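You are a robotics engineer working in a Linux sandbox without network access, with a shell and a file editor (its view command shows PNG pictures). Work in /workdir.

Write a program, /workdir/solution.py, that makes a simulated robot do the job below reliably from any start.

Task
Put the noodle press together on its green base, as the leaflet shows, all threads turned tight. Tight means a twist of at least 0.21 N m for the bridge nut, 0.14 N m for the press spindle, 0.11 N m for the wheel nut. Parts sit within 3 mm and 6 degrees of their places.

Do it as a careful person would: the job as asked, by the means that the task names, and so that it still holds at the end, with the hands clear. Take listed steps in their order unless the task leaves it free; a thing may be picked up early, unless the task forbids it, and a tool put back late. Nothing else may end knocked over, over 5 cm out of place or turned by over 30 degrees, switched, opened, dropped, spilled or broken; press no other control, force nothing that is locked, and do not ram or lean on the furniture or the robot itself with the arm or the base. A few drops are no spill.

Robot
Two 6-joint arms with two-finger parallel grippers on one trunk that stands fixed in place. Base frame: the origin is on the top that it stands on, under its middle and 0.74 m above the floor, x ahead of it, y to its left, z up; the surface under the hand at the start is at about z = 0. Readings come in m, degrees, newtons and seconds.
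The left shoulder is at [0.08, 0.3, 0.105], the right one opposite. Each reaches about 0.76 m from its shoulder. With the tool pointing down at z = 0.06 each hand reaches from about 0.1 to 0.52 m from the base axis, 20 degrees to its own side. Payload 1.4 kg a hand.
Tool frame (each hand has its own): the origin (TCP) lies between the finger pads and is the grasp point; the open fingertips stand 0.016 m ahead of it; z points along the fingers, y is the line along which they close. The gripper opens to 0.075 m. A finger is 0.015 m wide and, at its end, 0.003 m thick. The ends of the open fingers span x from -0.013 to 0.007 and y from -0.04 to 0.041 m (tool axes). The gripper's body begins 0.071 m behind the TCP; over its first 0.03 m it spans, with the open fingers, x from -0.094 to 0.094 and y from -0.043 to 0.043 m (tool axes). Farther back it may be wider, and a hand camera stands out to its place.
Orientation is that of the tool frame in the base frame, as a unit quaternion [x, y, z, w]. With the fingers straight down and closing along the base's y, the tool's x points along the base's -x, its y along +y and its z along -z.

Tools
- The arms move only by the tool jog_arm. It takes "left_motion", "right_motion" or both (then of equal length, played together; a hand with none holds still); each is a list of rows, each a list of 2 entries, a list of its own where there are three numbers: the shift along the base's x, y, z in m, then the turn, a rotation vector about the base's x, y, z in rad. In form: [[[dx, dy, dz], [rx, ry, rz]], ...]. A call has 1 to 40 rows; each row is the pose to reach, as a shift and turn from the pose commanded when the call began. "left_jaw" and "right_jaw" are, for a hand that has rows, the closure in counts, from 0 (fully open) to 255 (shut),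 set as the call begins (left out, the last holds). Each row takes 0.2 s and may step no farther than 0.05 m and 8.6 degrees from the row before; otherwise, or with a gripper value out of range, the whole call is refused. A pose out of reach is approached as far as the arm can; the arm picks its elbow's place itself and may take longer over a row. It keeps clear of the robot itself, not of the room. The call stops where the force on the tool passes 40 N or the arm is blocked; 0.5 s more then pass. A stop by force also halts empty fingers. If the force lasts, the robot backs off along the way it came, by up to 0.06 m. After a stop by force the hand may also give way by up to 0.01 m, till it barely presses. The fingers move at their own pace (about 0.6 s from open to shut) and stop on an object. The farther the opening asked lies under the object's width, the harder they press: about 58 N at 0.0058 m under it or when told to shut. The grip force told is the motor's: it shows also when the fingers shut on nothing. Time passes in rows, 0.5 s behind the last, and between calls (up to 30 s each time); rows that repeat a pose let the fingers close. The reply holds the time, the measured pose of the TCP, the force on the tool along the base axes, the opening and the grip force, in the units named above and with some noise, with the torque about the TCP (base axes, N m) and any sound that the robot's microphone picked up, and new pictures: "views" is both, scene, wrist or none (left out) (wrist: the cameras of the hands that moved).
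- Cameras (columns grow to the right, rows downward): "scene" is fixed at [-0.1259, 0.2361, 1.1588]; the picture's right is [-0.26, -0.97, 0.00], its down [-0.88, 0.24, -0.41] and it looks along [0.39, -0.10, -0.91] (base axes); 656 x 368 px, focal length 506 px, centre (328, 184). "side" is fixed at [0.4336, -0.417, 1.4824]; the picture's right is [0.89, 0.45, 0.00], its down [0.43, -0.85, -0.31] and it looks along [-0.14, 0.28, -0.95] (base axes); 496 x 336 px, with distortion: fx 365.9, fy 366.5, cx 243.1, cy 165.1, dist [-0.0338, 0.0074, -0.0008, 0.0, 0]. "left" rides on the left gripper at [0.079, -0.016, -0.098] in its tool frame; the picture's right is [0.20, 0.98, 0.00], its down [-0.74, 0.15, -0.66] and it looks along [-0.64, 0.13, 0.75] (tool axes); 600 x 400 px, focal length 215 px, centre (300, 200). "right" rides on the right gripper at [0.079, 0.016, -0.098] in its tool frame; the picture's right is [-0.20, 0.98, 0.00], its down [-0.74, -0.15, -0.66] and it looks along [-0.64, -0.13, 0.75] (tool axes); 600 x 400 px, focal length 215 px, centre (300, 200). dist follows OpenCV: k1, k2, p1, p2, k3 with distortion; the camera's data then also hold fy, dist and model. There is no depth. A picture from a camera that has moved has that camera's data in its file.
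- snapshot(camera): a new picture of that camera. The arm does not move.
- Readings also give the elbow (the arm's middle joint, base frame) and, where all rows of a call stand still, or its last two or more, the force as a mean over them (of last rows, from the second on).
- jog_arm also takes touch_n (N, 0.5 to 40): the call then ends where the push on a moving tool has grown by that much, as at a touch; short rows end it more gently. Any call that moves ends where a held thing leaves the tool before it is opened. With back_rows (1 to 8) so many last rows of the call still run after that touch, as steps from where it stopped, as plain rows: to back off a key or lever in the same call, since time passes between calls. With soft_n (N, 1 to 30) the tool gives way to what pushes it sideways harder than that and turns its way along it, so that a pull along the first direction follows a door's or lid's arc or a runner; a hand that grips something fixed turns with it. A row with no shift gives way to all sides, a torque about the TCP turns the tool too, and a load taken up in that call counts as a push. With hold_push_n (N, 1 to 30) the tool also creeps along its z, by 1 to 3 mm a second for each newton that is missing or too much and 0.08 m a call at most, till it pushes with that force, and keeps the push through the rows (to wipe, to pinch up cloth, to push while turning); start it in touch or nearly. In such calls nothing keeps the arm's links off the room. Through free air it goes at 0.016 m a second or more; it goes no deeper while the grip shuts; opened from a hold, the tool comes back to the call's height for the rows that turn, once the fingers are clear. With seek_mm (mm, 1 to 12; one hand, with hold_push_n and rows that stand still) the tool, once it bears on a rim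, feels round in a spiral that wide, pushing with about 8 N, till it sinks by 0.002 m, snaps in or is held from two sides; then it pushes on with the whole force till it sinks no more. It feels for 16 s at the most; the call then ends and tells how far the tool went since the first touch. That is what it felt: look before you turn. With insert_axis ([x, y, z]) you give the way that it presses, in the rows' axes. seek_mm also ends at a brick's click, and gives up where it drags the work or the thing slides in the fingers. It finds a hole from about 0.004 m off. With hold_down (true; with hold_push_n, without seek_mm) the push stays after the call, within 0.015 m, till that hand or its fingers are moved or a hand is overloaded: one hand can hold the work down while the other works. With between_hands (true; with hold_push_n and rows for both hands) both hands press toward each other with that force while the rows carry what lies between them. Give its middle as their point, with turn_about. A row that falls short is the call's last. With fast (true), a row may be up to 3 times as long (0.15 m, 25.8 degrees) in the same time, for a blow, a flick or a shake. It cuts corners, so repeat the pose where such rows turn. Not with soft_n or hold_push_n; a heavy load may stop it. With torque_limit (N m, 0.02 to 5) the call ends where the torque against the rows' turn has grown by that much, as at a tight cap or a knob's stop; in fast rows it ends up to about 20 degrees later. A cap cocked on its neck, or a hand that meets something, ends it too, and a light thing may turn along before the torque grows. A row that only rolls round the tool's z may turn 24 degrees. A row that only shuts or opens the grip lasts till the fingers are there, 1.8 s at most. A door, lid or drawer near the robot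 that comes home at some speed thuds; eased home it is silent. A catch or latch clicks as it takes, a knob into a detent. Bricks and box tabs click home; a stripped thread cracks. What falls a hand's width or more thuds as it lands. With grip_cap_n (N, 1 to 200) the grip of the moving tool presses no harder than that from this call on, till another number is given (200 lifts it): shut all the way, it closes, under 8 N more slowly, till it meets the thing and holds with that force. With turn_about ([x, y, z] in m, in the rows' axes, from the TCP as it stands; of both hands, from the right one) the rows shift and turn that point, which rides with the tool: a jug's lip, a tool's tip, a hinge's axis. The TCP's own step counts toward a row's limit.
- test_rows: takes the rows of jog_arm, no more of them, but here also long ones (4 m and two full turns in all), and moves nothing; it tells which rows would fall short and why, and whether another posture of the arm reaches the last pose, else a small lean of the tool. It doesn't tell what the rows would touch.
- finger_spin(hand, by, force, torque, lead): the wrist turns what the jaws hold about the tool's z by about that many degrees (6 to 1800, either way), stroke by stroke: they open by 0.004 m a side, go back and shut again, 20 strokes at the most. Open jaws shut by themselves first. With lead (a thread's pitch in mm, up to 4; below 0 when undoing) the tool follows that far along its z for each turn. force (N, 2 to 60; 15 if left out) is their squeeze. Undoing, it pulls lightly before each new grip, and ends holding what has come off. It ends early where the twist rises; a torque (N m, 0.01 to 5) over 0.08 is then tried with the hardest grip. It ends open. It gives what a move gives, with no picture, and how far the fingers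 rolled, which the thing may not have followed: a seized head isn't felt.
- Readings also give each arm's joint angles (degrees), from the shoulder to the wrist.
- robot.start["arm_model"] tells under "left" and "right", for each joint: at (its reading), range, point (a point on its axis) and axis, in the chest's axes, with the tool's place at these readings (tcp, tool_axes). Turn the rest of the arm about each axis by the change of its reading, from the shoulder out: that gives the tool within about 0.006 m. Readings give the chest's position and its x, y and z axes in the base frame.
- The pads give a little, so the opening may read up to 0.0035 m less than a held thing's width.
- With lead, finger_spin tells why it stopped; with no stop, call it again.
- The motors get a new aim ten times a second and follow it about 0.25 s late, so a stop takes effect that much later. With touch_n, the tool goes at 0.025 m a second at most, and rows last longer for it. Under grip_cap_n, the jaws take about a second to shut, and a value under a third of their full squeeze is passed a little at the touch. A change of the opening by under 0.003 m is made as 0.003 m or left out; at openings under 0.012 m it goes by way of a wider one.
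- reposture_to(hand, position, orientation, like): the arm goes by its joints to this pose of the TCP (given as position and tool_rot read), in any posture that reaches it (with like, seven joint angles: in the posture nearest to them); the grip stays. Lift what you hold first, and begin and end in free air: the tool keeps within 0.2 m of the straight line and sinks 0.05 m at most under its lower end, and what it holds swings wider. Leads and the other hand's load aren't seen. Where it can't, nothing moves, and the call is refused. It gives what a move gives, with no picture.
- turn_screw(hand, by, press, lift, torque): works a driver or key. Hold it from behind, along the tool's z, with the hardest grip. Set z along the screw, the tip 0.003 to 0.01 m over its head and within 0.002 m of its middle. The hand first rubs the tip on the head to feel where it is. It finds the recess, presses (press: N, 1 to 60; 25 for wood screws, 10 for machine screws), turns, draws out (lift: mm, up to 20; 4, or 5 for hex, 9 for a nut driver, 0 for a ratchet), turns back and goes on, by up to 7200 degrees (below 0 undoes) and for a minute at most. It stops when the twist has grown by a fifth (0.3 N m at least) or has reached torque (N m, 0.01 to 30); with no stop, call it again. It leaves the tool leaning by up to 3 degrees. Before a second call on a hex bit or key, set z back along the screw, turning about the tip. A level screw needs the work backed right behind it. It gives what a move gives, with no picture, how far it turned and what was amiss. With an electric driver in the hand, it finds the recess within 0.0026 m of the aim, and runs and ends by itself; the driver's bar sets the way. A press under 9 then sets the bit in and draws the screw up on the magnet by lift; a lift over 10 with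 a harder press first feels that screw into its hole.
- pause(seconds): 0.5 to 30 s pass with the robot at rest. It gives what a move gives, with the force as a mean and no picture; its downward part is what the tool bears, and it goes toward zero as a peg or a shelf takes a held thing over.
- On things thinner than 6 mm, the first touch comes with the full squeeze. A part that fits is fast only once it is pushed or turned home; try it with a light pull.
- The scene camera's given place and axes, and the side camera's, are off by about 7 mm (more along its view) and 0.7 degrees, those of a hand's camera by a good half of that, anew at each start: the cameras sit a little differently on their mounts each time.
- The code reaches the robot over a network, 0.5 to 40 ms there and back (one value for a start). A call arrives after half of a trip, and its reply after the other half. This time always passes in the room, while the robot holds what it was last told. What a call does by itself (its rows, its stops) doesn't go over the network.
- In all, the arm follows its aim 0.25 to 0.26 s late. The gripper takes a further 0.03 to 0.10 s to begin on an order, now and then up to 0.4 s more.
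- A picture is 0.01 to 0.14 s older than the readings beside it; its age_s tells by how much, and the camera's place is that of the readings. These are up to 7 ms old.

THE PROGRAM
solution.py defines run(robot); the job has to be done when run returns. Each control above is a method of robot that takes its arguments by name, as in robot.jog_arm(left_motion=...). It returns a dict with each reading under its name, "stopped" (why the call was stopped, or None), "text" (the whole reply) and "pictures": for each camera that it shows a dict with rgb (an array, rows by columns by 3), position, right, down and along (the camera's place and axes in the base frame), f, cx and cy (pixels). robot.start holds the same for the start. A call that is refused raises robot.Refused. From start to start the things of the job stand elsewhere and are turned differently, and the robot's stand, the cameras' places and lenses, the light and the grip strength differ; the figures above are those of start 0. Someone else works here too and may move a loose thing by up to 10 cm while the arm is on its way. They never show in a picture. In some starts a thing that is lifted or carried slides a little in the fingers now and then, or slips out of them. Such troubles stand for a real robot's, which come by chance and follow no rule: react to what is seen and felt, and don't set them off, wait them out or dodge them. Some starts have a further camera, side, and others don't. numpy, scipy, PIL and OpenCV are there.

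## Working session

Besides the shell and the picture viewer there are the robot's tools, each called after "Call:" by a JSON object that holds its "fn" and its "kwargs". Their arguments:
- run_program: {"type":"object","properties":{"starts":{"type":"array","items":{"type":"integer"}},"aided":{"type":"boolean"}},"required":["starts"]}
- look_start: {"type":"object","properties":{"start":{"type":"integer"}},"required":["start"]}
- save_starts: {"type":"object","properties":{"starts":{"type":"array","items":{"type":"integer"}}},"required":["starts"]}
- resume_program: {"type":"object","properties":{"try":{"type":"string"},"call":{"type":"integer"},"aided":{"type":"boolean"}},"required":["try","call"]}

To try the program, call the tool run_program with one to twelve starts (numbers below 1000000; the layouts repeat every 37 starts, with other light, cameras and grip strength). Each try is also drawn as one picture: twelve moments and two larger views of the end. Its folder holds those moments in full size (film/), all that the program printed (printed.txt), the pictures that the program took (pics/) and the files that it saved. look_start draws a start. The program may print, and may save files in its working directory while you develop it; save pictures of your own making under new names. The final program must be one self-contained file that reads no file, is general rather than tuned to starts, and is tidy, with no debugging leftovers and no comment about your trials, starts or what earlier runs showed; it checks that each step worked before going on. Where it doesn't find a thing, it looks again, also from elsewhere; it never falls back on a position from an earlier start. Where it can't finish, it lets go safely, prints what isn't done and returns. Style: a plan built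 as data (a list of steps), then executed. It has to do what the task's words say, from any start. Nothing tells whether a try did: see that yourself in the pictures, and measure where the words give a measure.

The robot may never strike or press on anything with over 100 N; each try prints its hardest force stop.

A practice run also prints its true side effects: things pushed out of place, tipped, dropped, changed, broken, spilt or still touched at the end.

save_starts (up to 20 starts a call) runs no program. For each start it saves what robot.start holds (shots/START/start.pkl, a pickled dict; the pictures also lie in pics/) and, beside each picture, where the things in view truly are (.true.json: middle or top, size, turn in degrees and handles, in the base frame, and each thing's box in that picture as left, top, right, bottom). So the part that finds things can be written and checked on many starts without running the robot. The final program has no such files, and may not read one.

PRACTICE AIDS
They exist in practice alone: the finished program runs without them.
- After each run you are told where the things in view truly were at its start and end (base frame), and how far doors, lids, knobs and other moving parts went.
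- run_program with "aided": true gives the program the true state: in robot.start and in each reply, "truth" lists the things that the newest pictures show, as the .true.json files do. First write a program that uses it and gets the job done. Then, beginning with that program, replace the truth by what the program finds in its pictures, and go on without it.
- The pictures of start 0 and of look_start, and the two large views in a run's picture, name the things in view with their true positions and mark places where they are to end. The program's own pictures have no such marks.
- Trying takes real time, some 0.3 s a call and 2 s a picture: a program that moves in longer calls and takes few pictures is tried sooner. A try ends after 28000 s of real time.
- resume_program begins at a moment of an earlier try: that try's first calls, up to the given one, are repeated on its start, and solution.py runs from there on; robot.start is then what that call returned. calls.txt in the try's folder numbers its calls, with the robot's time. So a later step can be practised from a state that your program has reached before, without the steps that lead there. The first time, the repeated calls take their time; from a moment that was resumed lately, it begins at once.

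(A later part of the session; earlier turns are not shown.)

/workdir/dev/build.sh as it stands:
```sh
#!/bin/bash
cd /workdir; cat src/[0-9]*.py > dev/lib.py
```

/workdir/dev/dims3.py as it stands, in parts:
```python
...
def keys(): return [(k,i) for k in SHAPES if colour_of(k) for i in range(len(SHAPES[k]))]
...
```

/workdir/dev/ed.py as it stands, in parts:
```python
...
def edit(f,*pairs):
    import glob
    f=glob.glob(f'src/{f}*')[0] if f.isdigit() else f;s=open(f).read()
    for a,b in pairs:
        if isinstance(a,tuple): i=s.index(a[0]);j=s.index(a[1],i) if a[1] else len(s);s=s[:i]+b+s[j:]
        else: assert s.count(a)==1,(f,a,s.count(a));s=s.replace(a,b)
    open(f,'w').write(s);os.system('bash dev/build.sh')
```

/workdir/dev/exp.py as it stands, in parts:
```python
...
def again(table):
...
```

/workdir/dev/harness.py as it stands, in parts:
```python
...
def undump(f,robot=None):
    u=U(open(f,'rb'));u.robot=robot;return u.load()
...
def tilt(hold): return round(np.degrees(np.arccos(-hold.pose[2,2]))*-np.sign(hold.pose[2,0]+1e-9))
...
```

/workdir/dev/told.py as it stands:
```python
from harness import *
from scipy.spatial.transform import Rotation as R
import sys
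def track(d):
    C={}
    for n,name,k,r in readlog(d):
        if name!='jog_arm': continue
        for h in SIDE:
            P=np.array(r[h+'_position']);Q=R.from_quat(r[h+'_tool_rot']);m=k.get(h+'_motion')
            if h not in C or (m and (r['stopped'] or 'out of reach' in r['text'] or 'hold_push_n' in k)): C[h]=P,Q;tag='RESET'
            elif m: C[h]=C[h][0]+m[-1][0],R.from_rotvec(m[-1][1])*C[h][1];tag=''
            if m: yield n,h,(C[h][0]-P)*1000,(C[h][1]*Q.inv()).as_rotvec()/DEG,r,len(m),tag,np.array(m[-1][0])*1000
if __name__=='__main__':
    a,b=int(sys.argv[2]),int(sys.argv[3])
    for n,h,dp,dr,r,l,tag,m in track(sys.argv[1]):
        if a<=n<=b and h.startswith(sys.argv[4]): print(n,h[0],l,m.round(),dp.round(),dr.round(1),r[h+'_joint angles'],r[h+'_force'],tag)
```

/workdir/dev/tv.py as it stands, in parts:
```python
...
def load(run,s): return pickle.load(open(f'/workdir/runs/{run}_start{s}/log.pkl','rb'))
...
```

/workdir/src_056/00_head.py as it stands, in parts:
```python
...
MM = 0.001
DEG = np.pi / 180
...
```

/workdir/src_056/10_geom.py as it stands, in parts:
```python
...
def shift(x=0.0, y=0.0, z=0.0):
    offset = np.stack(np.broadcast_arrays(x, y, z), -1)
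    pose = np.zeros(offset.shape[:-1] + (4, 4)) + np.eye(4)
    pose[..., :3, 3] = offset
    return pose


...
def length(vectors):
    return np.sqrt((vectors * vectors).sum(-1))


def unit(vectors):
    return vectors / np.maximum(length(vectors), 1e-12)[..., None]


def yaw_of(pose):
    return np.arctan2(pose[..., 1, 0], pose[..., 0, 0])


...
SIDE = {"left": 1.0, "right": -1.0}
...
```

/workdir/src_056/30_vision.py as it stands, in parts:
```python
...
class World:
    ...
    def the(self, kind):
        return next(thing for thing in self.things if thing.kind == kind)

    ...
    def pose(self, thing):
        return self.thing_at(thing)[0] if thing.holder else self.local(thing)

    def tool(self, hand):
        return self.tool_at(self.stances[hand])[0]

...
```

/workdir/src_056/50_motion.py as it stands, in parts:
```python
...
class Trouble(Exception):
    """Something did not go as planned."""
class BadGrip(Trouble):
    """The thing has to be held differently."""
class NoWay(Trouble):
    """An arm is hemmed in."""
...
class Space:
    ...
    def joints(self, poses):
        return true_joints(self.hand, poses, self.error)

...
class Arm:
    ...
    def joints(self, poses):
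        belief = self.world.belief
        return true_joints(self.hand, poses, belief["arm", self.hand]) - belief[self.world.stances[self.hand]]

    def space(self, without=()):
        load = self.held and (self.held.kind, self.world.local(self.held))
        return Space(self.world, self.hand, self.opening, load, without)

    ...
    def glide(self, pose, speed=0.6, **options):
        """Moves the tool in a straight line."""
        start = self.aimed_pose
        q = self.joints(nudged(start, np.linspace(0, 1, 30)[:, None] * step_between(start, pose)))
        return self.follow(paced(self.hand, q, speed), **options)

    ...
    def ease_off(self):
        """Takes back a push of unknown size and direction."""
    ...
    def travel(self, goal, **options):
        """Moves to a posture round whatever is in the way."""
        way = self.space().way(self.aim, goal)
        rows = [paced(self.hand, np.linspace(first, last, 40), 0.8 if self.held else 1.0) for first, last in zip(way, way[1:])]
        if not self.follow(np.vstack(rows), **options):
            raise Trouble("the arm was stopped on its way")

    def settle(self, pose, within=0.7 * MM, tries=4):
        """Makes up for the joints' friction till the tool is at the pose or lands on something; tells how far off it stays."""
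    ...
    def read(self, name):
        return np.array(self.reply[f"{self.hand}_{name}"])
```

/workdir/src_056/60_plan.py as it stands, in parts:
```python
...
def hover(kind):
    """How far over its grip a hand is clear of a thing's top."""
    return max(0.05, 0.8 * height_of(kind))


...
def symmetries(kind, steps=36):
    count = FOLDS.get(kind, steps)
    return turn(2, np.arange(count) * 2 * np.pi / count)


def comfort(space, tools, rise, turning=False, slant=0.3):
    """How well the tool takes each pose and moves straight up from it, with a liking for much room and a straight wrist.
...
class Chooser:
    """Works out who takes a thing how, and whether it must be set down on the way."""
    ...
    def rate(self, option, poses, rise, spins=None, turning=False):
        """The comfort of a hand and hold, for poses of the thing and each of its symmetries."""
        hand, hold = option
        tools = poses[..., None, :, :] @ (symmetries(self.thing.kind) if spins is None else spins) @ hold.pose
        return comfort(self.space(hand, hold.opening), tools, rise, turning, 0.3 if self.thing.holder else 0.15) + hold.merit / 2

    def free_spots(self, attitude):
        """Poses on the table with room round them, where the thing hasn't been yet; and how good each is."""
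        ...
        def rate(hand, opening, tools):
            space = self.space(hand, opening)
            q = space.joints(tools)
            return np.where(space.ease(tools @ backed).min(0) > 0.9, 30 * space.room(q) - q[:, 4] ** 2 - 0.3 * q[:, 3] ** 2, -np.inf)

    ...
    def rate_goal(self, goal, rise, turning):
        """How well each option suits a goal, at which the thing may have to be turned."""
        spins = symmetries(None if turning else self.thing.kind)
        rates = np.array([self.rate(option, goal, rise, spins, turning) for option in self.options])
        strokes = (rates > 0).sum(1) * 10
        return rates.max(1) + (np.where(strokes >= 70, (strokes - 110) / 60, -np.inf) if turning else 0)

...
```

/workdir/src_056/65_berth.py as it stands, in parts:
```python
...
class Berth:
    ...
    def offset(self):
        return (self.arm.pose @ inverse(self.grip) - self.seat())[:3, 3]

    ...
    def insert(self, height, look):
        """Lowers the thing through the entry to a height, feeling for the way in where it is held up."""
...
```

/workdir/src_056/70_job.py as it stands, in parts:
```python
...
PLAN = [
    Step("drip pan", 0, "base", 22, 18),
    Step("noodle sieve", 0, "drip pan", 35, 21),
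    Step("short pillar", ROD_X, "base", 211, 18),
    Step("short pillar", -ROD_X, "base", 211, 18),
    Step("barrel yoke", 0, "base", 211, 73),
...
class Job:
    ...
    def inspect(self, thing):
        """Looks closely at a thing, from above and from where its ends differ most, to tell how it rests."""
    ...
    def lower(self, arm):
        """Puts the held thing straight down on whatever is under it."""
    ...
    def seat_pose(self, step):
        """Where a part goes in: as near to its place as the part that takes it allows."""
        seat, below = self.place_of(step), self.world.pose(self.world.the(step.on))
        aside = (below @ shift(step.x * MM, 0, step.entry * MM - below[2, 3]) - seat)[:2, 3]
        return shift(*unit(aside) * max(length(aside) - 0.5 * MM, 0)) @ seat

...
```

```bash
cd /workdir; grep -A70 "STEP 8" runs/056_start158/notes.txt | cut -c1-170 | head -75; echo; grep -a -B4 -A24 "^497 STATE" runs/056_start162/notes.txt | cut -c1-200
```

```text
STEP 8 thrust pad
359 choose right 30 
363 look r sup 0.90 base -1.00 [-0.2 -0.6 -0.   0.  -0.   0. ] 
365 look r sup 0.99 base -1.00 [-0.1  0.3  0.  -0.  -0.1 -0. ] 
371 look r sup 0.99 base -1.00 [-0.3 -0.   0.  -0.1 -0.3  0.1] 
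371 STATE picked 18.1 t=620
372 !! heard: thud, thud | stopped in row 15 (right hand): the held thing left the tool; the commanded pose is now the measured one
TROUBLE thrust pad: it slipped out of the fingers
372 FIND
372 STATE find t=624
374 look r sup -1.00 base 0.83 [ 0.  0. -0. -0.  0.  0.] 
377 look l sup -1.00 base 0.87 [-0. -0.  0.  0.  0. -0.] 
412 look rrrrrrllllllss sup -1.00 base 0.88 [-0.1 -0.   0.   0.  -0.   0. ] 
414 look r sup 0.99 base -1.00 [-0.   0.1  0.  -0.   0.   3. ] 
416 look r sup 0.94 base -1.00 [-0.1 -0.1 -0.   0.  -0.  -0. ] 
416 FOUND [ 0.651 -0.56   0.01 ] [ 0.97  0.23 -0.  ] []
416 TOW right [ 0.642 -0.562] [ 0.635 -0.533]
419 look r sup 0.94 base -1.00 [-0.  -0.1 -0.   0.  -0.  -0.1] 
421 look r sup 0.90 base -1.00 [ 0.4  0.5 -0.  -0.   0.   0. ] 
431 FIND
431 STATE find t=754
433 look r sup -1.00 base -1.00 [0. 0. 0. 0. 0. 0.] 
435 look r sup 0.93 base -1.00 [ 0.1 -0.1 -0.  -0.   0.  -0.4] 
438 look r sup 0.97 base -1.00 [-0.   1.1 -0.   0.  -0.   1.1] 
438 FOUND [ 0.661 -0.596  0.01 ] [0.97 0.23 0.  ] []
438 TOW right [ 0.652 -0.598] [ 0.645 -0.569]
442 look r sup 0.96 base -1.00 [-0.3 -0.1  0.   0.  -0.   0.4] 
444 look r sup 0.95 base -1.00 [-0.1 -0.  -0.  -0.   0.  -0.3] 
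454 FIND
454 STATE find t=790
456 look r sup -1.00 base -1.00 [0. 0. 0. 0. 0. 0.] 
459 look r sup 0.97 base -1.00 [ 0.1  1.6  0.  -0.   0.   0.1] 
461 look r sup 0.90 base -1.00 [-0.3 -0.6 -0.   0.  -0.   0. ] 
461 FOUND [ 0.653 -0.581  0.01 ] [ 0.96  0.26 -0.  ] []
461 TOW right [ 0.645 -0.583] [ 0.637 -0.555]
464 look r sup 0.97 base -1.00 [-0.1 -0.1  0.   0.  -0.   0.2] 
466 look r sup 0.95 base -1.00 [ 0.1 -0.1 -0.  -0.   0.  -0.5] 
476 FIND
476 STATE find t=827
478 look r sup -1.00 base -1.00 [0. 0. 0. 0. 0. 0.] 
481 look r sup 0.98 base -1.00 [ 0.   1.4  0.  -0.   0.  -0.9] 
483 look r sup 0.91 base -1.00 [-0.   0.2 -0.  -0.   0.   0. ] 
483 FOUND [ 0.656 -0.583  0.01 ] [ 0.91  0.41 -0.  ] []
483 TOW right [ 0.648 -0.587] [ 0.635 -0.56 ]
487 look r sup 0.96 base -1.00 [ 0.3  0.2 -0.  -0.   0.  -0.2] 
489 look r sup 0.85 base -1.00 [-0.3 -0.2  0.   0.  -0.   0. ] 
499 FIND
499 STATE find t=867
501 look r sup -1.00 base -1.00 [0. 0. 0. 0. 0. 0.] 
503 look r sup 0.94 base -1.00 [ 0.2  0.1 -0.   0.  -0.   0.1] 
506 look r sup 0.92 base -1.00 [ 0.2  1.4  0.   0.  -0.  -0.8] 
506 FOUND [ 0.661 -0.591  0.01 ] [0.84 0.55 0.  ] []
506 TOW right [ 0.653 -0.596] [ 0.637 -0.572]
510 look r sup 0.91 base -1.00 [ 0.3  0.1 -0.   0.  -0.   0.4] 
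512 look r sup 0.93 base -1.00 [-0.7 -0.3  0.   0.  -0.  -0. ] 
521 FIND
521 STATE find t=904
523 look r sup -1.00 base -1.00 [0. 0. 0. 0. 0. 0.] 
526 look r sup 0.97 base -1.00 [ 0.1  1.1  0.  -0.   0.   0.5] 
528 look r sup 0.92 base 0.70 [ 0.1 -1.   0.   0.  -0.  -0.6] 
528 FOUND [ 0.635 -0.561  0.01 ] [0.83 0.55 0.  ] []
528 TOW right [ 0.627 -0.566] [ 0.611 -0.541]
531 look r sup 0.91 base -1.00 [ 0.2  0.5 -0.   0.  -0.  -0. ] 
533 look r sup 0.94 base -1.00 [ 0.1  0.2 -0.   0.  -0.   0.1] 
TROUBLE thrust pad: no grip suits its place
539 FIND
539 STATE find t=936
541 look r sup -1.00 base -1.00 [0. 0. 0. 0. 0. 0.] 
543 look r sup 0.99 base -1.00 [ 0.3 -0.3 -0.   0.   0.  -0.2] 
545 look r sup 0.90 base -1.00 [-0.9  1.3  0.   0.  -0.   0.6] 
545 FOUND [ 0.619 -0.523  0.01 ] [1.   0.01 0.  ] []

483 choose right 46 
487 look r sup 0.98 base -1.00 [ 0.1 -0.2 -0.1  0.  -0.2  0. ] 
489 look r sup 0.81 base -1.00 [ 0.1 -0.2 -0.  -0.  -0.2  0. ] 
497 look r sup 1.00 base -1.00 [ 0.4 -0.   0.3  0.1  2.9  0.8] 
497 STATE picked 26.9 t=850
500 look lr sup 0.56 base 0.68 [ 0.1  0.   0.1 -0.3  0.7 -0.6] 
502 look lr sup 0.79 base 0.56 [ 0.   0.1 -0.  -0.3  0.5 -0.1] ALT
512 look lr sup 0.30 base 0.34 [ 0.5 -0.9 -0.5  1.3 -6.3 -1.2] ALT OTHERS [('hand wheel', [11.2, -15.1])]
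BASE SOUGHT 16.5 [0.356 0.005]
515 WITHDRAWN True [32.1 47.4 38.2] 7 [-1.0, -0.8, -1.5] 0.0 26.8 57.3
TROUBLE bridge nut: the base has shifted
519 look lr sup 0.53 base 0.81 [ 1.   0.2 -3.   0.9 -2.8 -0.7]  OTHERS [('hand wheel', [-2.2, 6.6])]
521 look lr sup 0.34 base 0.91 [ 1.7  1.5 -0.8 -0.4  0.1  0.4] ALT
531 look lr sup 0.54 base 0.95 [-2.9 -1.6 -0.2  1.6 -6.8 -1.7] ALT
531 FEEL [14.] [ 2.   9.9 14. ] 2 [1.4, 4.1, 3.5] -0.03 26.7 57.3
534 !! right hand out of reach, approached as far as the arm can: row 5 (row 5: joint 4 at its end (1 is at the shoulder); short by 0.006 m and 2.0 degrees)
535 !! right hand out of reach, approached as far as the arm can: row 3 (row 3: joint 4 at its end (1 is at the shoulder); short by 0.004 m and 1.0 degrees)
536 !! the right tool went since the first touch: [-0.0014, 0.0062, -0.0077]
539 FELT [-6.4] [ 8.7 25.1 -6.4] 0 [-1.7, 1.6, 2.4] -0.03 26.7 57.2
539 inserted [ 8.7 25.1 -6.4] 0 [-1.7, 1.6, 2.4] -0.03 26.7 57.2
540 look lr sup 0.72 base 0.93 [-2.7  0.1 -0.9  3.4 -7.1 -2.1] ALT
545 !! right hand out of reach, approached as far as the arm can: row 3 (row 3: joint 4 at its end (1 is at the shoulder); short by 0.004 m and 0.0 degrees)
546 !! right hand out of reach, approached as far as the arm can: row 3 (row 3: joint 4 at its end (1 is at the shoulder); short by 0.007 m and 0.0 degrees)
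547 !! right hand out of reach, approached as far as the arm can: row 3 (row 3: joint 4 at its end (1 is at the shoulder); short by 0.005 m and 0.0 degrees)
548 !! right hand out of reach, approached as far as the arm can: row 3 (row 3: joint 4 at its end (1 is at the shoulder); short by 0.005 m and 0.0 degrees)
549 !! right hand out of reach, approached as far as the arm can: row 3 (row 3: joint 4 at its end (1 is at the shoulder); short by 0.005 m and 0.0 degrees)
550 !! right hand out of reach, approached as far as the arm can: row 3 (row 3: joint 4 at its end (1 is at the shoulder); short by 0.005 m and 0.0 degrees)
550 WITHDRAWN True [ -1.3 -51.6  20.1] -3 [-0.2, 1.2, -1.5] 0.05 26.7 56.9
TROUBLE bridge nut: it doesn't go in
```

```bash
cd /workdir/dev; export OMP_NUM_THREADS=1; cat > t1.py <<'E'
from harness import *
j=undump('/workdir/runs/056_start162/state0483.pkl');w=j.world;step=PLAN[12]
print(w.pose(w.the('base')).round(3))
spare=[t for t in w.things if t.kind==step.kind and not t.fitted]
thing=min(spare,key=lambda t:length((w.pose(t)-j.seat_pose(step))[:2,3]))
print(w.pose(thing)[:3,3],j.seat_pose(step)[:3,3])
c=Chooser(w,thing);rise=(step.entry-step.seat)*MM+.025
put=c.rate_goal(j.seat_pose(step),rise,True);takes=np.array([c.rate(o,w.pose(thing),.05) for o in c.options]).max(1)
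for o,p,t in zip(c.options,put,takes):
    r=c.rate(o,j.seat_pose(step),rise,symmetries(None),True);tools=shift(z=rise)@j.seat_pose(step)@symmetries(None)@o[1].pose
    q=c.space(o[0],o[1].opening).joints(tools)
    print(o[0],tilt(o[1]),round(p,2),round(t,2),r[r>0].round(1),(q[r>0,2]/DEG).round())
E
python t1.py
```

```text
[[-0.002 -1.    -0.001  0.36 ]
 [ 1.    -0.002  0.001  0.001]
 [-0.001 -0.001  1.    -0.   ]
 [ 0.     0.     0.     1.   ]]
[ 0.50424349 -0.18355559 -0.00047552] [0.35965832 0.08389131 0.19652342]
left 42 2.94 -inf [1.9 2.8 2.9 2.9 2.9 2.9 2.9 2.9 2.9 2.9 2.8] [62. 70. 76. 80. 83. 84. 84. 82. 79. 75. 69.]
left 35 2.74 -inf [2.2 2.8 2.9 2.9 2.9 2.9 2.9 2.9 2.9 2.1] [60. 65. 69. 72. 73. 73. 71. 69. 65. 60.]
left 46 3.03 -inf [2.5 2.7 2.8 2.8 2.8 2.9 2.9 2.8 2.8 2.8 2.7 2.3] [66. 75. 81. 86. 88. 90. 90. 88. 85. 80. 74. 65.]
left 25 -inf -inf [1.9 2.1 2.1 1.8] [53. 54. 54. 53.]
left 0 -inf -inf [] []
left -20 -inf -inf [] []
right 42 2.44 2.98 [2.1 2.3 2.8 2.9 2.9 2.9 2.9 2.6] [32. 37. 47. 51. 53. 53. 50. 44.]
right 35 -inf 2.94 [] []
right 46 2.53 2.9 [2.6 2.2 2.8 2.8 2.9 2.9 2.9 2.8 2.8] [46. 36. 50. 57. 61. 63. 63. 60. 55.]
right 25 -inf 2.85 [] []
right 0 -inf 2.72 [] []
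right -20 -inf 2.3 [] []
```

```bash
cd /workdir/dev; export OMP_NUM_THREADS=1; cat > t2.py <<'E'
from harness import *
import glob,json
j=undump('/workdir/runs/056_start162/state1033.pkl');w=j.world
base=w.the('base');B=w.pose(base)
poses=[]
for s in range(37):
    fs=glob.glob(f'/workdir/shots/{s}/**/*scene*.true.json',recursive=True)
    T=json.load(open(fs[0]));T=T if isinstance(T,list) else T.get('things',T)
    b=[t for t in T if 'base' in t['name']]
    poses.append((s,b[0]['centre'][:2],b[0]['yaw']) if b else (s,None,None))
print(poses)
print([(t.kind,t.fitted,t.holder,getattr(t,'parent',0)) for t in w.things][:5], vars(base).keys())
E
python t2.py; sed -n '/^class World/,/def view/p' ../src/30_vision* | head -150
```

```text
[(0, None, None), (1, None, None), (2, None, None), (3, None, None), (4, None, None), (5, None, None), (6, None, None), (7, None, None), (8, None, None), (9, None, None), (10, None, None), (11, None, None), (12, None, None), (13, None, None), (14, None, None), (15, None, None), (16, None, None), (17, None, None), (18, None, None), (19, None, None), (20, None, None), (21, None, None), (22, None, None), (23, None, None), (24, None, None), (25, None, None), (26, None, None), (27, None, None), (28, None, None), (29, None, None), (30, None, None), (31, None, None), (32, None, None), (33, None, None), (34, None, None), (35, None, None), (36, None, None)]
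[('foot plate', False, None, 0), ('foot plate', False, None, 0), ('mast foot', False, None, 0), ('base', False, None, 0), ('press bridge', np.True_, None, 0)] dict_keys(['kind', 'anchor', 'holder', 'fitted', 'lost'])
class World:
    """The things, the arms' errors and the cameras' mounts, all estimated together from outlines."""

    def __init__(self):
        self.belief, self.things, self.stances = Belief(), [], {}
        self.mounts = {hand: camera_mount(hand) for hand in SIDE}
        self.white, self.kept = {}, []
        for hand in SIDE:
            self.belief.put(("arm", hand), arm_doubt(hand))
            self.belief.put(("mount", hand), MOUNT_SPREAD)
            self.add("foot plate", shift(*arm_root(hand)[:2]), spread_of(1, 1))
        self.add("mast foot", np.eye(4), spread_of(1, 1))

    def note(self, reply):
        """Takes in the arms' readings.  Earlier stances are forgotten unless a kept view needs them."""
        for hand in SIDE:
            new, old = Stance(hand, read_joints(hand, reply), reply[hand + "_gripper_width"]), self.stances.get(hand)
            slope, kept = np.zeros((6, len(self.belief.mean))), 0.0
            if old:
                kept = 0.98 * np.exp(-length(new.q - old.q) / 0.5)
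                slope[:, self.belief.index[old]] = kept * np.eye(6)
            error = slope @ self.belief.mean
            self.belief.put(new, STANCE_SPREAD * np.sqrt(1 - kept**2), slope)
            self.belief.mean[self.belief.index[new]] = error
            self.stances = {**self.stances, hand: new}
        needed = {stance for owner in [self, *self.kept] for stance in owner.stances.values()}
        self.belief.drop(*[key for key in self.belief.index if isinstance(key, Stance) and key not in needed])

    def add(self, kind, pose, spread):
        thing = Thing(kind, pose)
        self.things.append(thing)
        self.belief.put(thing, spread)
        return thing

    def put(self, thing, pose, spread, on=None):
        """Starts afresh with the thing's pose; it shares the errors of a thing that it rests on."""
        thing.anchor = pose
        self.belief.put(thing, spread, on and np.linalg.solve(twists(np.eye(3), pose[:3, 3]), self.thing_at(on)[1]))

    def lose(self, thing):
        """From now on the thing's pose only tells over which spot of the table it was last."""
        self.hand_over(thing, None, spread_of(1, 1))
        thing.anchor[2, 3] = 0
        thing.lost, thing.fitted = True, False

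    @property
    def present(self):
        return [thing for thing in self.things if not thing.lost]

    def the(self, kind):
        return next(thing for thing in self.things if thing.kind == kind)

    def hand_over(self, thing, holder, spread):
        """From now on the thing rides with this hand, or stands still."""
        (pose, slope), (frame, frame_slope) = self.thing_at(thing), self.frame_at(self.stances.get(holder))
        thing.anchor, thing.holder = inverse(frame) @ pose, holder
        self.belief.put(thing, spread, np.linalg.solve(twists(frame[:3, :3], pose[:3, 3]), slope - frame_slope))

    def pinch(self, thing, points):
        """Takes in that these points of a held thing lie midway between the pads."""
        pose, slope = self.local(thing), np.zeros((len(points), len(self.belief.mean)))
        placed, across = carry(pose, points), np.tile([0.0, 1, 0], (len(points), 1))
        slope[:, self.belief.index[thing]] = np.c_[across, np.cross(placed - pose[:3, 3], across)]
        self.belief.observe(slope, placed[:, 1], 0.3 * MM)

    def loosen(self, thing, spread, pivot=None):
        """Allows for a small unseen motion of the thing, about its origin or a pivot (in its parent's frame)."""
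        mix = twists(np.eye(3), np.zeros(3) if pivot is None else pivot - self.local(thing)[:3, 3])
        self.belief.cov[np.ix_(self.belief.index[thing], self.belief.index[thing])] += mix * spread**2 @ mix.T

    # Each of the next methods gives a pose and how it moves with the unknowns (6 x n).

    def arm_at(self, hand, q):
        """Where the tool truly is when the joints read q."""
        error, columns = self.belief["arm", hand], self.belief.index["arm", hand]
        links = true_links(hand, q, error)
        pose, axes = links[-1], joint_twists(links)
        slope = np.zeros((6, len(self.belief.mean)))
        slope[:, columns] = np.c_[axes, twists(pose[:3, :3], pose[:3, 3]),
                                  twists(np.eye(3), working_pose(hand)[:3, 3] + error[12:15]), axes[:, 1:5] * levers(links)]
        return pose, slope

    def tool_at(self, stance):
        pose, slope = self.arm_at(stance.hand, stance.q + self.belief[stance])
        slope[:, self.belief.index[stance]] = slope[:, self.belief.index["arm", stance.hand][:6]]
        return pose, slope

    def camera_at(self, view):
        pose, slope = self.frame_at(view.stances.get(view.camera))
        pose = pose @ self.mount(view.camera)
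        slope[:, self.belief.index["mount", view.camera]] = twists(pose[:3, :3], pose[:3, 3])
        return pose, slope

    def thing_at(self, thing, stances=None):
        frame, slope = self.frame_at((stances or self.stances).get(thing.holder))
        pose = frame @ self.local(thing)
        slope[:, self.belief.index[thing]] = twists(frame[:3, :3], pose[:3, 3])
        return pose, slope

    def frame_at(self, stance):
        return self.tool_at(stance) if stance else (np.eye(4), np.zeros((6, len(self.belief.mean))))

    def mount(self, camera):
        return self.mounts[camera] @ nudged(np.eye(4), self.belief["mount", camera])

    def local(self, thing):
        return nudged(thing.anchor, self.belief[thing])

    def pose(self, thing):
        return self.thing_at(thing)[0] if thing.holder else self.local(thing)

    def tool(self, hand):
        return self.tool_at(self.stances[hand])[0]

    def view(self, camera, picture):
```

```bash
cd /workdir/dev; export OMP_NUM_THREADS=1; ls ../cache | head -5; ls ../cache | wc -l; cat > t2.py <<'E'
from harness import *
import glob,json
P=[]
for f in sorted(glob.glob('/workdir/cache/*'))[:3]:
    try: o=undump(f);print(f,type(o))
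    except Exception as e: print(f,e)
fs=glob.glob(f'/workdir/shots/0/**/*scene*.true.json',recursive=True);T=json.load(open(fs[0]));print(str(T)[:600])
E
python t2.py
```

```text
006_start10.pkl
006_start11.pkl
006_start2.pkl
006_start3.pkl
006_start4.pkl
16
/workdir/cache/006_start10.pkl <class 'tuple'>
/workdir/cache/006_start11.pkl <class 'tuple'>
/workdir/cache/006_start2.pkl <class 'tuple'>
{'time_s': 0.0, 'things': [{'name': 'drip pan', 'centre': [0.304, 0.275, 0.009], 'size': [0.104, 0.104, 0.017], 'yaw': 25.0, 'tilt': 0, 'foot_top_z': [0.0, 0.017], 'box': [246, 200, 286, 240]}, {'name': 'noodle sieve', 'centre': [0.206, 0.447, 0.013], 'size': [0.096, 0.096, 0.026], 'yaw': -155.0, 'tilt': 0, 'foot_top_z': [0.0, 0.026], 'box': [177, 257, 222, 301]}, {'name': 'barrel yoke', 'centre': [0.443, 0.292, 0.008], 'size': [0.194, 0.067, 0.016], 'yaw': -87.0, 'tilt': 0, 'foot_top_z': [0.0, 0.016], 'box': [207, 157, 285, 190]}, {'name': 'noodle die', 'centre': [0.074, -0.165, 0.007], 'size
```

```bash
cd /workdir/dev; export OMP_NUM_THREADS=1; cat > t2.py <<'E'
from harness import *
import glob,json
# base poses from the states saved after the survey
seen={}
for d in sorted(glob.glob('/workdir/runs/0[3-5]*_start*'))[::-1]:
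    s=int(d.split('start')[-1])%37
    if s in seen: continue
    fs=sorted(glob.glob(d+'/state*.pkl'))
    if not fs: continue
    try: w=undump(fs[0]).world;B=w.pose(w.the('base'));seen[s]=B
    except Exception as e: pass
print(len(seen))
A=np.array([(*B[:2,3],yaw_of(B)/DEG) for B in seen.values()]);print(A.round(3))
E
python t2.py; grep -n "def backward" -A8 ../src/*; grep -h "base" /workdir/runs/056_start162/calls.txt | head -3
```

```text
1
[[ 0.359  0.001 90.199]]
../src/40_find.py:169:def backward(pose):
../src/40_find.py-170-    """The base's frame, turned so that its x points to the back of the table."""
../src/40_find.py-171-    return pose @ turn(2, np.pi / 2 * np.sign(pose[0, 1]))
../src/40_find.py-172-
../src/40_find.py-173-
../src/40_find.py-174-def find_leaflet(world, views, base):
../src/40_find.py-175-    """The leaflet leans behind the base; it is where the views show dense print."""
../src/40_find.py-176-    behind = backward(world.pose(base))
../src/40_find.py-177-    back, aside, yaw = np.mgrid[0.15:0.31:0.008, -0.16:0.161:0.01, -16:16.1:2].reshape(3, -1)
```

```bash
cd /workdir/dev; export OMP_NUM_THREADS=1; cat > t2.py <<'E'
from harness import *
import glob,json
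fs=glob.glob(f'/workdir/shots/0/**/*scene*.true.json',recursive=True);T=json.load(open(fs[0]));print(T.keys(),[t['name'] for t in T['things']])
P={}
for d in sorted(glob.glob('/workdir/runs/0[3-5]*_start*')):
    try: L=open(d+'/notes.txt').read()
    except OSError: continue
    m=re.findall(r'PLACED barrel yoke .*?\[\(\[([-\d.]+), ([-\d.]+), [-\d.]+\], [-\d.]+, \[.*?\], ([-\d.]+)\)',L)
    if m: P[int(d.split('start')[-1])%37]=tuple(map(float,m[0]))
print(len(P),sorted(P.values()))
E
python t2.py; ls ../dev
```

```text
dict_keys(['time_s', 'things']) ['drip pan', 'noodle sieve', 'barrel yoke', 'noodle die', 'dough barrel', 'wooden plunger', 'thrust pad', 'press bridge', 'short pillar', 'tall pillar', 'short pillar', 'tall pillar', 'hand wheel', 'bridge nut', 'bridge nut', 'press spindle']
30 [(0.359, -0.05, 90.0), (0.36, -0.25, -90.0), (0.36, -0.249, -90.0), (0.36, -0.15, -90.0), (0.36, -0.05, -90.0), (0.36, -0.05, -89.0), (0.36, -0.049, 91.0), (0.36, 0.0, -90.0), (0.36, 0.0, -90.0), (0.36, 0.0, 90.0), (0.36, 0.05, -89.0), (0.36, 0.149, -90.0), (0.36, 0.15, -90.0), (0.36, 0.15, 90.0), (0.36, 0.249, -90.0), (0.361, -0.249, -90.0), (0.361, -0.151, 90.0), (0.361, -0.1, -90.0), (0.361, -0.051, -90.0), (0.361, -0.051, -90.0), (0.361, -0.05, 90.0), (0.361, -0.049, -90.0), (0.361, -0.001, 90.0), (0.361, 0.05, -90.0), (0.361, 0.05, -90.0), (0.361, 0.05, -90.0), (0.361, 0.15, -90.0), (0.361, 0.249, -90.0), (0.361, 0.25, 90.0), (0.431, 0.134, -135.0)]
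__pycache__
alt.py
alt1.txt
alt2.txt
brief.py
build.sh
calls.py
col.py
crop.py
devsol.py
dims.py
dims2.py
dims3.py
dims4.py
dims5.py
drift.py
e1.py
e2.py
ed.py
ends.py
ex.py
exp.py
fallen.py
fing.pkl
fing0.py
fing1.py
goal.py
good050.py
harness.py
kin.py
kin0.py
lag.py
layouts.py
layouts2.py
lib.py
lint.py
lk.py
mont.py
ov0.py
pics.py
plans.py
poses.pkl
refind.py
refind1.py
st.py
sum.sh
survey_opt.py
surveys.py
t1.py
t10.py
t11.py
t12.py
t13.py
t14.py
t140.py
t142.py
t145.py
t15.py
t162.py
t2.py
t20.py
t21.py
t22.py
t23.py
t24.py
t25.py
t26.py
t3.py
t30.py
t31.py
t32.py
t4.py
t5.py
t6.py
t7.py
t8.py
t9.py
told.py
tv.py
twist.py
util.py
wall.py
why.py
ws.py
zoom.py
zoom2.py
```

```bash
cd /workdir/dev; export OMP_NUM_THREADS=1; cat > t2.py <<'E'
from harness import *
for st,i in ((483,12),(649,13),(748,14),(903,15),(1001,16)):
  j=undump(f'/workdir/runs/056_start162/state{st:04d}.pkl');w=j.world;step=PLAN[i]
  thing=[t for t in w.things if t.kind==step.kind and not t.fitted][0]
  w.things=[t for t in w.things if t.fitted or t is thing or t.kind in('base','foot plate','mast foot')]
  for y in np.arange(0,.26,.05):
    M=shift(0,y-w.pose(w.the('base'))[1,3])
    for t in w.things:
        if t.fitted or t.kind=='base': t.anchor=M@t.anchor
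    c=Chooser(w,thing);rise=(step.entry-step.seat)*MM+.025;put=c.rate_goal(j.seat_pose(step),rise,True);out=[]
    for hand in SIDE:
        k=max([k for k,o in enumerate(c.options) if o[0]==hand],key=lambda k:put[k]);o=c.options[k]
        if put[k]<0: out.append(hand[0]+' -');continue
        sp=symmetries(None,72);r=c.rate(o,j.seat_pose(step),rise,sp,True);q=c.space(hand,o[1].opening).joints(shift(z=rise)@j.seat_pose(step)@sp@o[1].pose)
        e=q[r>0,2]/DEG;out.append(f'{hand[0]} tilt {tilt(o[1])} put {put[k]:.1f} stroke {5*len(e)} >38: {5*(e>38).sum()} min {e.min():.0f}')
    print(step.kind,step.x,round(y,2),out)
E
python t2.py
```

```text
bridge nut 82.3 0.0 ['l tilt 46 put 3.0 stroke 115 >38: 115 min 65', 'r tilt 46 put 2.5 stroke 90 >38: 85 min 37']
bridge nut 82.3 0.05 ['l tilt 42 put 2.9 stroke 115 >38: 115 min 68', 'r -']
bridge nut 82.3 0.1 ['l tilt 42 put 2.9 stroke 110 >38: 110 min 75', 'r -']
bridge nut 82.3 0.15 ['l tilt 46 put 3.0 stroke 115 >38: 115 min 78', 'r -']
bridge nut 82.3 0.2 ['l tilt 46 put 3.0 stroke 115 >38: 115 min 80', 'r -']
bridge nut 82.3 0.25 ['l tilt 46 put 3.0 stroke 115 >38: 115 min 81', 'r -']
bridge nut -82.3 0.0 ['l tilt 46 put 2.5 stroke 90 >38: 80 min 36', 'r tilt 42 put 3.1 stroke 120 >38: 120 min 64']
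bridge nut -82.3 0.05 ['l tilt 46 put 2.9 stroke 110 >38: 110 min 41', 'r tilt 46 put 3.2 stroke 125 >38: 125 min 57']
bridge nut -82.3 0.1 ['l tilt 42 put 2.9 stroke 105 >38: 105 min 54', 'r tilt 46 put 3.0 stroke 115 >38: 115 min 49']
bridge nut -82.3 0.15 ['l tilt 46 put 3.0 stroke 115 >38: 115 min 65', 'r tilt 46 put 2.9 stroke 105 >38: 100 min 33']
bridge nut -82.3 0.2 ['l tilt 46 put 3.0 stroke 115 >38: 115 min 72', 'r tilt 46 put 2.2 stroke 70 >38: 60 min 37']
bridge nut -82.3 0.25 ['l tilt 42 put 2.9 stroke 110 >38: 110 min 76', 'r -']
press spindle 0 0.0 ['l tilt 65 put 3.3 stroke 125 >38: 125 min 58', 'r tilt 65 put 3.3 stroke 130 >38: 130 min 56']
press spindle 0 0.05 ['l tilt 65 put 3.1 stroke 125 >38: 125 min 67', 'r tilt 65 put 3.1 stroke 125 >38: 125 min 42']
press spindle 0 0.1 ['l tilt 65 put 3.1 stroke 120 >38: 120 min 76', 'r tilt 75 put 3.1 stroke 120 >38: 120 min 52']
press spindle 0 0.15 ['l tilt 65 put 3.1 stroke 120 >38: 120 min 80', 'r tilt 75 put 3.1 stroke 120 >38: 115 min 37']
press spindle 0 0.2 ['l tilt 65 put 3.1 stroke 120 >38: 120 min 83', 'r tilt 75 put 2.7 stroke 105 >38: 100 min 36']
press spindle 0 0.25 ['l tilt 65 put 3.1 stroke 115 >38: 115 min 88', 'r tilt 75 put 2.6 stroke 85 >38: 75 min 31']Traceback (most recent call last):
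  File "/workdir/dev/t2.py", line 10, in <module>
    c=Chooser(w,thing);rise=(step.entry-step.seat)*MM+.025;put=c.rate_goal(j.seat_pose(step),rise,True);out=[]
                                                                           ~~~~~~~~~~~^^^^^^
  File "/workdir/dev/lib.py", line 2621, in seat_pose
    seat, below = self.place_of(step), self.world.pose(self.world.the(step.on))
                                                       ~~~~~~~~~~~~~~^^^^^^^^^
  File "/workdir/dev/lib.py", line 670, in the
    return next(thing for thing in self.things if thing.kind == kind)
StopIteration
```

```bash
cd /workdir/dev; export OMP_NUM_THREADS=1; grep -a "STATE done" ../runs/056_start162/notes.txt | awk '{printf "%s:%s ",$1,$4}'; echo; cat > t2.py <<'E'
from harness import *
D={int(m[1])+1:int(m[0]) for m in re.findall(r'(\d+) STATE done (\d+)',open('/workdir/runs/056_start162/notes.txt').read())};D[0]=37
for i in map(int,sys.argv[1:]):
  j=undump(f'/workdir/runs/056_start162/state{D[i]:04d}.pkl');w=j.world;step=PLAN[i]
  thing=[t for t in w.things if t.kind==step.kind and not t.fitted][0]
  w.things=[t for t in w.things if t.fitted or t is thing or t.kind in('base','foot plate','mast foot')]
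  for y in np.arange(0,.26,.05):
    M=shift(0,y-w.pose(w.the('base'))[1,3])
    for t in w.things:
        if t.fitted or t.kind=='base': t.anchor=M@t.anchor
    c=Chooser(w,thing);rise=(step.entry-step.seat)*MM+.025;T=step.turn>0;put=c.rate_goal(j.seat_pose(step),rise,T);out=[]
    for hand in SIDE:
        k=max([k for k,o in enumerate(c.options) if o[0]==hand],key=lambda k:put[k]);o=c.options[k]
        if put[k]<0: out.append(hand[0]+' -');continue
        sp=symmetries(None,72) if T else symmetries(step.kind);r=c.rate(o,j.seat_pose(step),rise,sp,T);q=c.space(hand,o[1].opening).joints(shift(z=rise)@j.seat_pose(step)@sp@o[1].pose)
        e=q[r>0,2]/DEG;out.append(f'{hand[0]} t{tilt(o[1])} {put[k]:.1f} '+(f'{5*len(e)}/{5*(e>42).sum()} e{e.min():.0f}' if T else f'e{q[r.argmax(),2]/DEG:.0f}'))
    print(i,step.kind,step.x,round(y,2),' | '.join(out))
E
python t2.py 2 3 4 7 8 9 10 11 15 16
```

```text
73:0 110:1 140:2 176:3 246:4 284:5 313:6 341:7 375:8 415:9 445:10 483:11 738:12 852:13 986:14 1019:15 1124:16 
2 short pillar 82.3 0.0 l t64 2.7 e105 | r t64 2.7 e87
2 short pillar 82.3 0.05 l t64 2.7 e109 | r t64 2.7 e76
2 short pillar 82.3 0.1 l t64 2.7 e111 | r t64 2.7 e62
2 short pillar 82.3 0.15 l t64 2.7 e112 | r t64 2.2 e39
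2 short pillar 82.3 0.2 l t64 2.7 e113 | r -
2 short pillar 82.3 0.25 l t64 2.7 e113 | r -
3 short pillar -82.3 0.0 l t64 2.7 e84 | r t64 2.7 e107
3 short pillar -82.3 0.05 l t64 2.7 e93 | r t64 2.7 e103
3 short pillar -82.3 0.1 l t64 2.7 e99 | r t64 2.7 e98
3 short pillar -82.3 0.15 l t64 2.7 e104 | r t64 2.7 e90
3 short pillar -82.3 0.2 l t64 2.7 e108 | r t64 2.7 e80
3 short pillar -82.3 0.25 l t64 2.7 e110 | r t64 2.7 e68
4 barrel yoke 0 0.0 l t40 2.6 e67 | r t30 2.8 e50
4 barrel yoke 0 0.05 l t30 2.8 e57 | r t40 2.6 e60
4 barrel yoke 0 0.1 l t30 2.8 e66 | r t40 2.3 e41
4 barrel yoke 0 0.15 l t30 2.8 e71 | r -
4 barrel yoke 0 0.2 l t30 2.8 e74 | r -
4 barrel yoke 0 0.25 l t40 2.5 e85 | r -
7 wooden plunger 0 0.0 l t35 3.0 e58 | r t35 3.0 e63
7 wooden plunger 0 0.05 l t35 3.0 e69 | r t35 2.9 e49
7 wooden plunger 0 0.1 l t35 3.0 e77 | r t45 2.9 e56
7 wooden plunger 0 0.15 l t35 3.0 e82 | r t60 2.7 e58
7 wooden plunger 0 0.2 l t35 3.0 e86 | r t60 2.7 e55
7 wooden plunger 0 0.25 l t35 3.0 e88 | r -
8 thrust pad 0 0.0 l t30 3.0 e62 | r t30 3.0 e67
8 thrust pad 0 0.05 l t30 3.0 e73 | r t30 3.0 e53
8 thrust pad 0 0.1 l t30 3.0 e81 | r t40 2.9 e60
8 thrust pad 0 0.15 l t30 3.0 e87 | r t50 2.8 e67
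8 thrust pad 0 0.2 l t30 3.0 e91 | r t50 2.7 e47
8 thrust pad 0 0.25 l t30 3.0 e93 | r -
9 tall pillar 82.3 0.0 l t45 2.9 e72 | r t55 2.8 e66
9 tall pillar 82.3 0.05 l t45 2.9 e78 | r t55 2.8 e50
9 tall pillar 82.3 0.1 l t45 2.9 e81 | r t65 2.6 e54
9 tall pillar 82.3 0.15 l t45 2.9 e83 | r -
9 tall pillar 82.3 0.2 l t45 2.9 e84 | r -
9 tall pillar 82.3 0.25 l t45 2.9 e84 | r -
10 tall pillar -82.3 0.0 l t55 2.8 e62 | r t45 2.9 e75
10 tall pillar -82.3 0.05 l t45 2.9 e50 | r t45 2.9 e68
10 tall pillar -82.3 0.1 l t45 2.9 e62 | r t45 2.9 e59
10 tall pillar -82.3 0.15 l t45 2.9 e70 | r t55 2.8 e69
10 tall pillar -82.3 0.2 l t45 2.9 e76 | r t55 2.8 e56
10 tall pillar -82.3 0.25 l t45 2.9 e80 | r t65 2.8 e65
11 press bridge 0 0.0 l t40 2.9 e60 | r t40 2.9 e55
11 press bridge 0 0.05 l t40 2.9 e71 | r t40 2.9 e53
11 press bridge 0 0.1 l t30 2.9 e62 | r t50 2.8 e63
11 press bridge 0 0.15 l t30 2.9 e69 | r t50 2.6 e46
11 press bridge 0 0.2 l t30 2.9 e73 | r -
11 press bridge 0 0.25 l t30 2.9 e75 | r -
15 hand wheel 0 0.0 l t42 2.2 75/70 e38 | r t42 2.6 90/80 e34
15 hand wheel 0 0.05 l t42 2.6 85/85 e43 | r t42 2.2 70/45 e30
15 hand wheel 0 0.1 l t42 2.6 90/90 e51 | r -
15 hand wheel 0 0.15 l t42 2.6 90/90 e61 | r -
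15 hand wheel 0 0.2 l t42 2.6 90/90 e64 | r -
15 hand wheel 0 0.25 l t42 2.6 90/90 e66 | r -
16 wheel nut 0 0.0 l t46 2.5 95/85 e41 | r t46 2.7 100/100 e43
16 wheel nut 0 0.05 l t46 2.7 95/95 e55 | r t46 2.4 85/70 e31
16 wheel nut 0 0.1 l t46 2.7 100/100 e60 | r -
16 wheel nut 0 0.15 l t46 2.7 100/100 e67 | r -
16 wheel nut 0 0.2 l t46 2.7 100/100 e71 | r -
16 wheel nut 0 0.25 l t46 2.7 95/95 e75 | r -
```

```bash
cd /workdir/dev; export OMP_NUM_THREADS=1; cat > t3.py <<'E'
from told import *
import glob
A=[]
for d in sorted(glob.glob('../runs/05[0-6]_*')):
    d=os.path.basename(d);last={}
    if not os.path.exists(f'../runs/{d}/log.pkl'): continue
    for n,h,dp,dr,r,l,tag,m in track(d):
        q=r[h+'_joint angles']
        if h in last and l>=10 and not tag and length(m)>80: A.append((d,n,h,length(dp-last[h][0]),length(dr-last[h][1]),q[3],q[4],length(r[h+'_force']),(dp-last[h][0]).round(),q,l))
        last[h]=dp,dr
X=np.array([a[3:8] for a in A])
for lo,hi in ((0,25),(25,30),(30,35),(35,40),(40,50),(50,70),(70,170)):
    k=(X[:,2]>=lo)&(X[:,2]<hi)
    if k.any(): print(lo,hi,k.sum(),np.percentile(X[k,0],[50,90,99,100]).round(),np.percentile(X[k,1],[50,90,99,100]).round(1))
for a in sorted(A,key=lambda a:-a[3])[:14]: print(a[:3],round(a[3]),round(a[4],1),round(a[7],1),*a[8:])
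E
python t3.py
```

```text
Traceback (most recent call last):
  File "/workdir/dev/t3.py", line 9, in <module>
    if h in last and l>=10 and not tag and length(m)>80: A.append((d,n,h,length(dp-last[h][0]),length(dr-last[h][1]),q[3],q[4],length(r[h+'_force']),(dp-last[h][0]).round(),q,l))
                                                                                                                               ~~~~~~^^^^^^^^^^^^^^^
  File "/workdir/dev/lib.py", line 86, in length
    return np.sqrt((vectors * vectors).sum(-1))
                    ~~~~~~~~^~~~~~~~~
TypeError: can't multiply sequence by non-int of type 'list'
```

```bash
cd /workdir/dev; export OMP_NUM_THREADS=1; sed -i "s/length(r\[h+'_force'\])/length(np.array(r[h+'_force']))/" t3.py; time python t3.py
```

```text
0 25 1 [40. 40. 40. 40.] [8.7 8.7 8.7 8.7]
25 30 1 [9. 9. 9. 9.] [1.6 1.6 1.6 1.6]
30 35 3 [6. 8. 9. 9.] [1.3 2.  2.2 2.2]
35 40 12 [ 7. 10. 11. 11.] [1.3 1.7 1.9 1.9]
40 50 59 [ 5.  9. 15. 17.] [1.  1.6 3.7 4.6]
50 70 372 [ 5.  9. 13. 16.] [1.  1.7 3.5 8.7]
70 170 2479 [ 3.  6. 11. 27.] [0.9 1.6 4.7 9.3]
('056_start162', 498, 'right') 40 8.7 2.7 [-31. -20. -16.] [41.2, 42.8, 0.0, 20.5, 75.6, 45.7, -52.2] 22
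('053_start140', 135, 'left') 27 6.6 1.4 [-10.  25.  -4.] [73.6, 11.4, 0.0, 100.7, 62.5, 87.7, -8.6] 13
('053_start142', 398, 'left') 26 5.3 5.7 [-20.   6. -16.] [2.5, 28.4, 0.0, 98.6, 12.6, 75.1, -20.5] 19
('056_start179', 446, 'left') 25 4.7 4.8 [-19.   5. -16.] [2.4, 28.4, 0.0, 98.5, 13.2, 75.0, -20.3] 19
('056_start160', 627, 'left') 21 3.5 1.9 [ -5.  -5. -20.] [-11.1, -2.7, 0.0, 76.8, 81.2, 42.2, -53.1] 37
('056_start162', 200, 'right') 18 4.0 4.8 [  2. -15.  -9.] [64.0, 18.1, 0.0, 110.1, 31.5, 49.4, -66.9] 14
('053_start142', 420, 'left') 17 1.9 2.6 [ -4.   1. -16.] [31.7, 19.8, 0.0, 44.2, 80.6, 116.1, 34.6] 40
('056_start163', 498, 'left') 16 2.0 2.1 [ -6.   3. -14.] [52.0, 17.1, 0.0, 60.4, 57.8, 105.9, 13.5] 21
('053_start144', 430, 'right') 16 3.4 1.8 [  0.  10. -13.] [8.8, -24.2, 0.0, 122.1, 37.3, 94.4, 9.0] 26
('053_start143', 261, 'right') 16 3.3 1.7 [  0.   8. -13.] [11.0, -27.9, 0.0, 122.7, 36.2, 96.2, 8.7] 28
('053_start141', 926, 'right') 15 2.4 2.3 [ -2.  -8. -13.] [39.9, -9.7, 0.0, 88.0, 57.7, 120.3, 24.6] 22
('053_start145', 264, 'right') 15 2.8 2.7 [ -3.   6. -13.] [43.7, 7.3, 0.0, 87.7, 55.7, 107.4, 30.8] 27
('056_start147', 444, 'right') 14 1.6 3.0 [ -4.  -3. -14.] [3.3, -6.1, 0.0, 80.3, 72.7, 73.7, -19.0] 24
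('056_start162', 650, 'left') 14 1.2 0.8 [  1.   8. -11.] [47.2, 15.7, 0.0, 57.8, 87.0, 126.9, 57.2] 26
real	0m3.622s
user	0m3.338s
sys	0m0.135s
```

```bash
cd /workdir/dev; export OMP_NUM_THREADS=1; cat > e9.py <<'E'
from ed import edit
edit('50',('''till the tool is at the pose or lands on something; tells''','''till the tool is at the pose or meets something; tells'''),
('''            if arrived or (miss[2] < -0.005 and self.read("force")[2] > 8):''','''            if arrived or (length(miss[:3]) > 0.005 and self.read("force") @ unit(miss[:3]) < -8):'''))
edit('60',('''    So is turning with the wrist bent almost square, where its axes line up.
''','''    So is turning with the wrist bent almost square, where its axes line up, or with the arm nearly stretched.
'''),
('''        ease *= np.abs(space.joints(tools)[..., 4]) < 72 * DEG
''','''        ease *= (np.abs(space.joints(tools)[..., 4]) < 72 * DEG) & (space.joints(shift(z=rise) @ tools)[..., 2] > 34 * DEG)
'''),
('''        raise BadGrip("there is no spot to set it down at")
''','''        raise BadGrip("there is no spot to set it down at")

    def over_table(self, arm):
        """A posture for the arm over a free spot, however the thing hangs in its fingers."""
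        spots, merit = self.free_spots(0)
        tools = shift(z=hover(self.thing.kind)) @ spots[:, None] @ symmetries(self.thing.kind, 12) @ arm.hold.pose
        rates = comfort(arm.space(), tools, 0) + merit[:, None] - 2 * length(spots[:, None, :2, 3] - [0.3, 0])
        if rates.max(initial=-np.inf) == -np.inf:
            raise NoWay("the hand can't get over a free spot")
        return arm.joints(tools.reshape(-1, 4, 4)[rates.argmax()])
'''))
edit('70',('''        arm.settle(berth.tool(berth.entry + 0.003), 0.9 * MM)
        return True
''','''        arm.settle(berth.tool(berth.entry + 0.003), 0.9 * MM)
        if length(berth.offset[:2]) > 0.007:
            arm.ease_off()
            arm.glide(shift(z=0.02) @ arm.pose)
            raise Trouble("it is held up on its way")
        return True
'''),
('''        except BadGrip:
            self.lower(arm)
''','''        except BadGrip:
            with suppress(NoWay):
                arm.travel(Chooser(self.world, arm.held).over_table(arm))
            self.lower(arm)
'''))
E
python e9.py; cd ..; python dev/lint.py; cat dev/ed.py | head -30; sed -n '/^def again/,/^def clumsy/p' dev/exp.py | head -3; grep -a -A45 "^550 WITH" runs/056_start162/notes.txt | cut -c1-200 | head -30
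```

```text
lines 2772 longest 140 over130 13
import os;os.chdir('/workdir')
def edit(f,*pairs):
    import glob
    f=glob.glob(f'src/{f}*')[0] if f.isdigit() else f;s=open(f).read()
    for a,b in pairs:
        if isinstance(a,tuple): i=s.index(a[0]);j=s.index(a[1],i) if a[1] else len(s);s=s[:i]+b+s[j:]
        else: assert s.count(a)==1,(f,a,s.count(a));s=s.replace(a,b)
    open(f,'w').write(s);os.system('bash dev/build.sh')
def again(table):
  @guarded
  def run(robot):
550 WITHDRAWN True [ -1.3 -51.6  20.1] -3 [-0.2, 1.2, -1.5] 0.05 26.7 56.9
TROUBLE bridge nut: it doesn't go in
555 !! heard: thud
559 look lr sup -1.00 base 0.92 [ 0.1  0.3 -0.1 -0.   0.  -0. ] 
559 ON BASE False False [ 0.338  0.018 -0.   ] []
559 FIND
559 STATE find t=979
562 look l sup -1.00 base 0.82 [-0.  -0.1  0.   0.   0.  -0. ] 
565 look r sup -1.00 base 0.88 [-0. -0.  0. -0. -0. -0.] 
600 look rrrrrrllllllss sup -1.00 base 0.90 [ 0.  -0.1  0.   0.   0.   0. ] 
602 look l sup 0.98 base 0.83 [-0.2  0.3 -0.  -0.  -0.  -0.1] 
605 look l sup 0.90 base 0.73 [-0.1  0.3 -0.  -0.  -0.  -0.1] 
vote -0.0
vote -12.1
605 FOUND [0.131 0.082 0.014] [ 0.4  -0.92  0.  ] []
608 choose right -42 [ 0.22 -0.12]
612 look r sup 0.96 base -1.00 [-0.3 -0.4 -0.   0.   0.   1. ] 
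614 look r sup 0.91 base -1.00 [-0.   0.2 -0.   0.   0.  -0.6] 
620 look r sup 0.91 base -1.00 [ 0.6  0.  -0.  -0.4  0.6 -0.4] 
620 STATE picked 27.1 t=1121
623 look lr sup 0.86 base 0.48 [-0.1 -0.4  0.5  0.5  0.9  0.6] 
625 look lr sup 0.91 base 0.53 [ 0.1 -0.   0.2  0.   0.5  0. ] 
633 look lr sup 0.89 base 0.57 [  -6.7    4.7  -13.9    0.    -0.  -130.5] ALT
637 choose left 42 
641 look l sup 0.98 base 0.70 [-0.   0.6 -0.  -0.  -0.  -2.5] 
643 look l sup 0.95 base 0.55 [ 0.1  0.5  0.  -0.  -0.  -4.1] 
649 look l sup 0.84 base 0.66 [ 0.6  0.3 -0.6 -0.2 -0.3  0.4] 
649 STATE picked 26.9 t=1170
653 look lr sup 0.77 base 0.65 [-0.8  0.3  1.3 -0.6 -0.3 -0.5] 
655 look lr sup 0.74 base 0.90 [-0.   0.1 -0.1 -0.2  0.2  0.2] 
```

```bash
cd /workdir; cat > solution.py <<'E'
import sys; sys.path.insert(0,'/workdir/dev')
from exp import *
import inspect
exec(inspect.getsource(lib.comfort).replace('> 34 * DEG','> 0'),vars(lib))
run = again({162:('056',497,12,13)})
E
```

```text
(no output)
```

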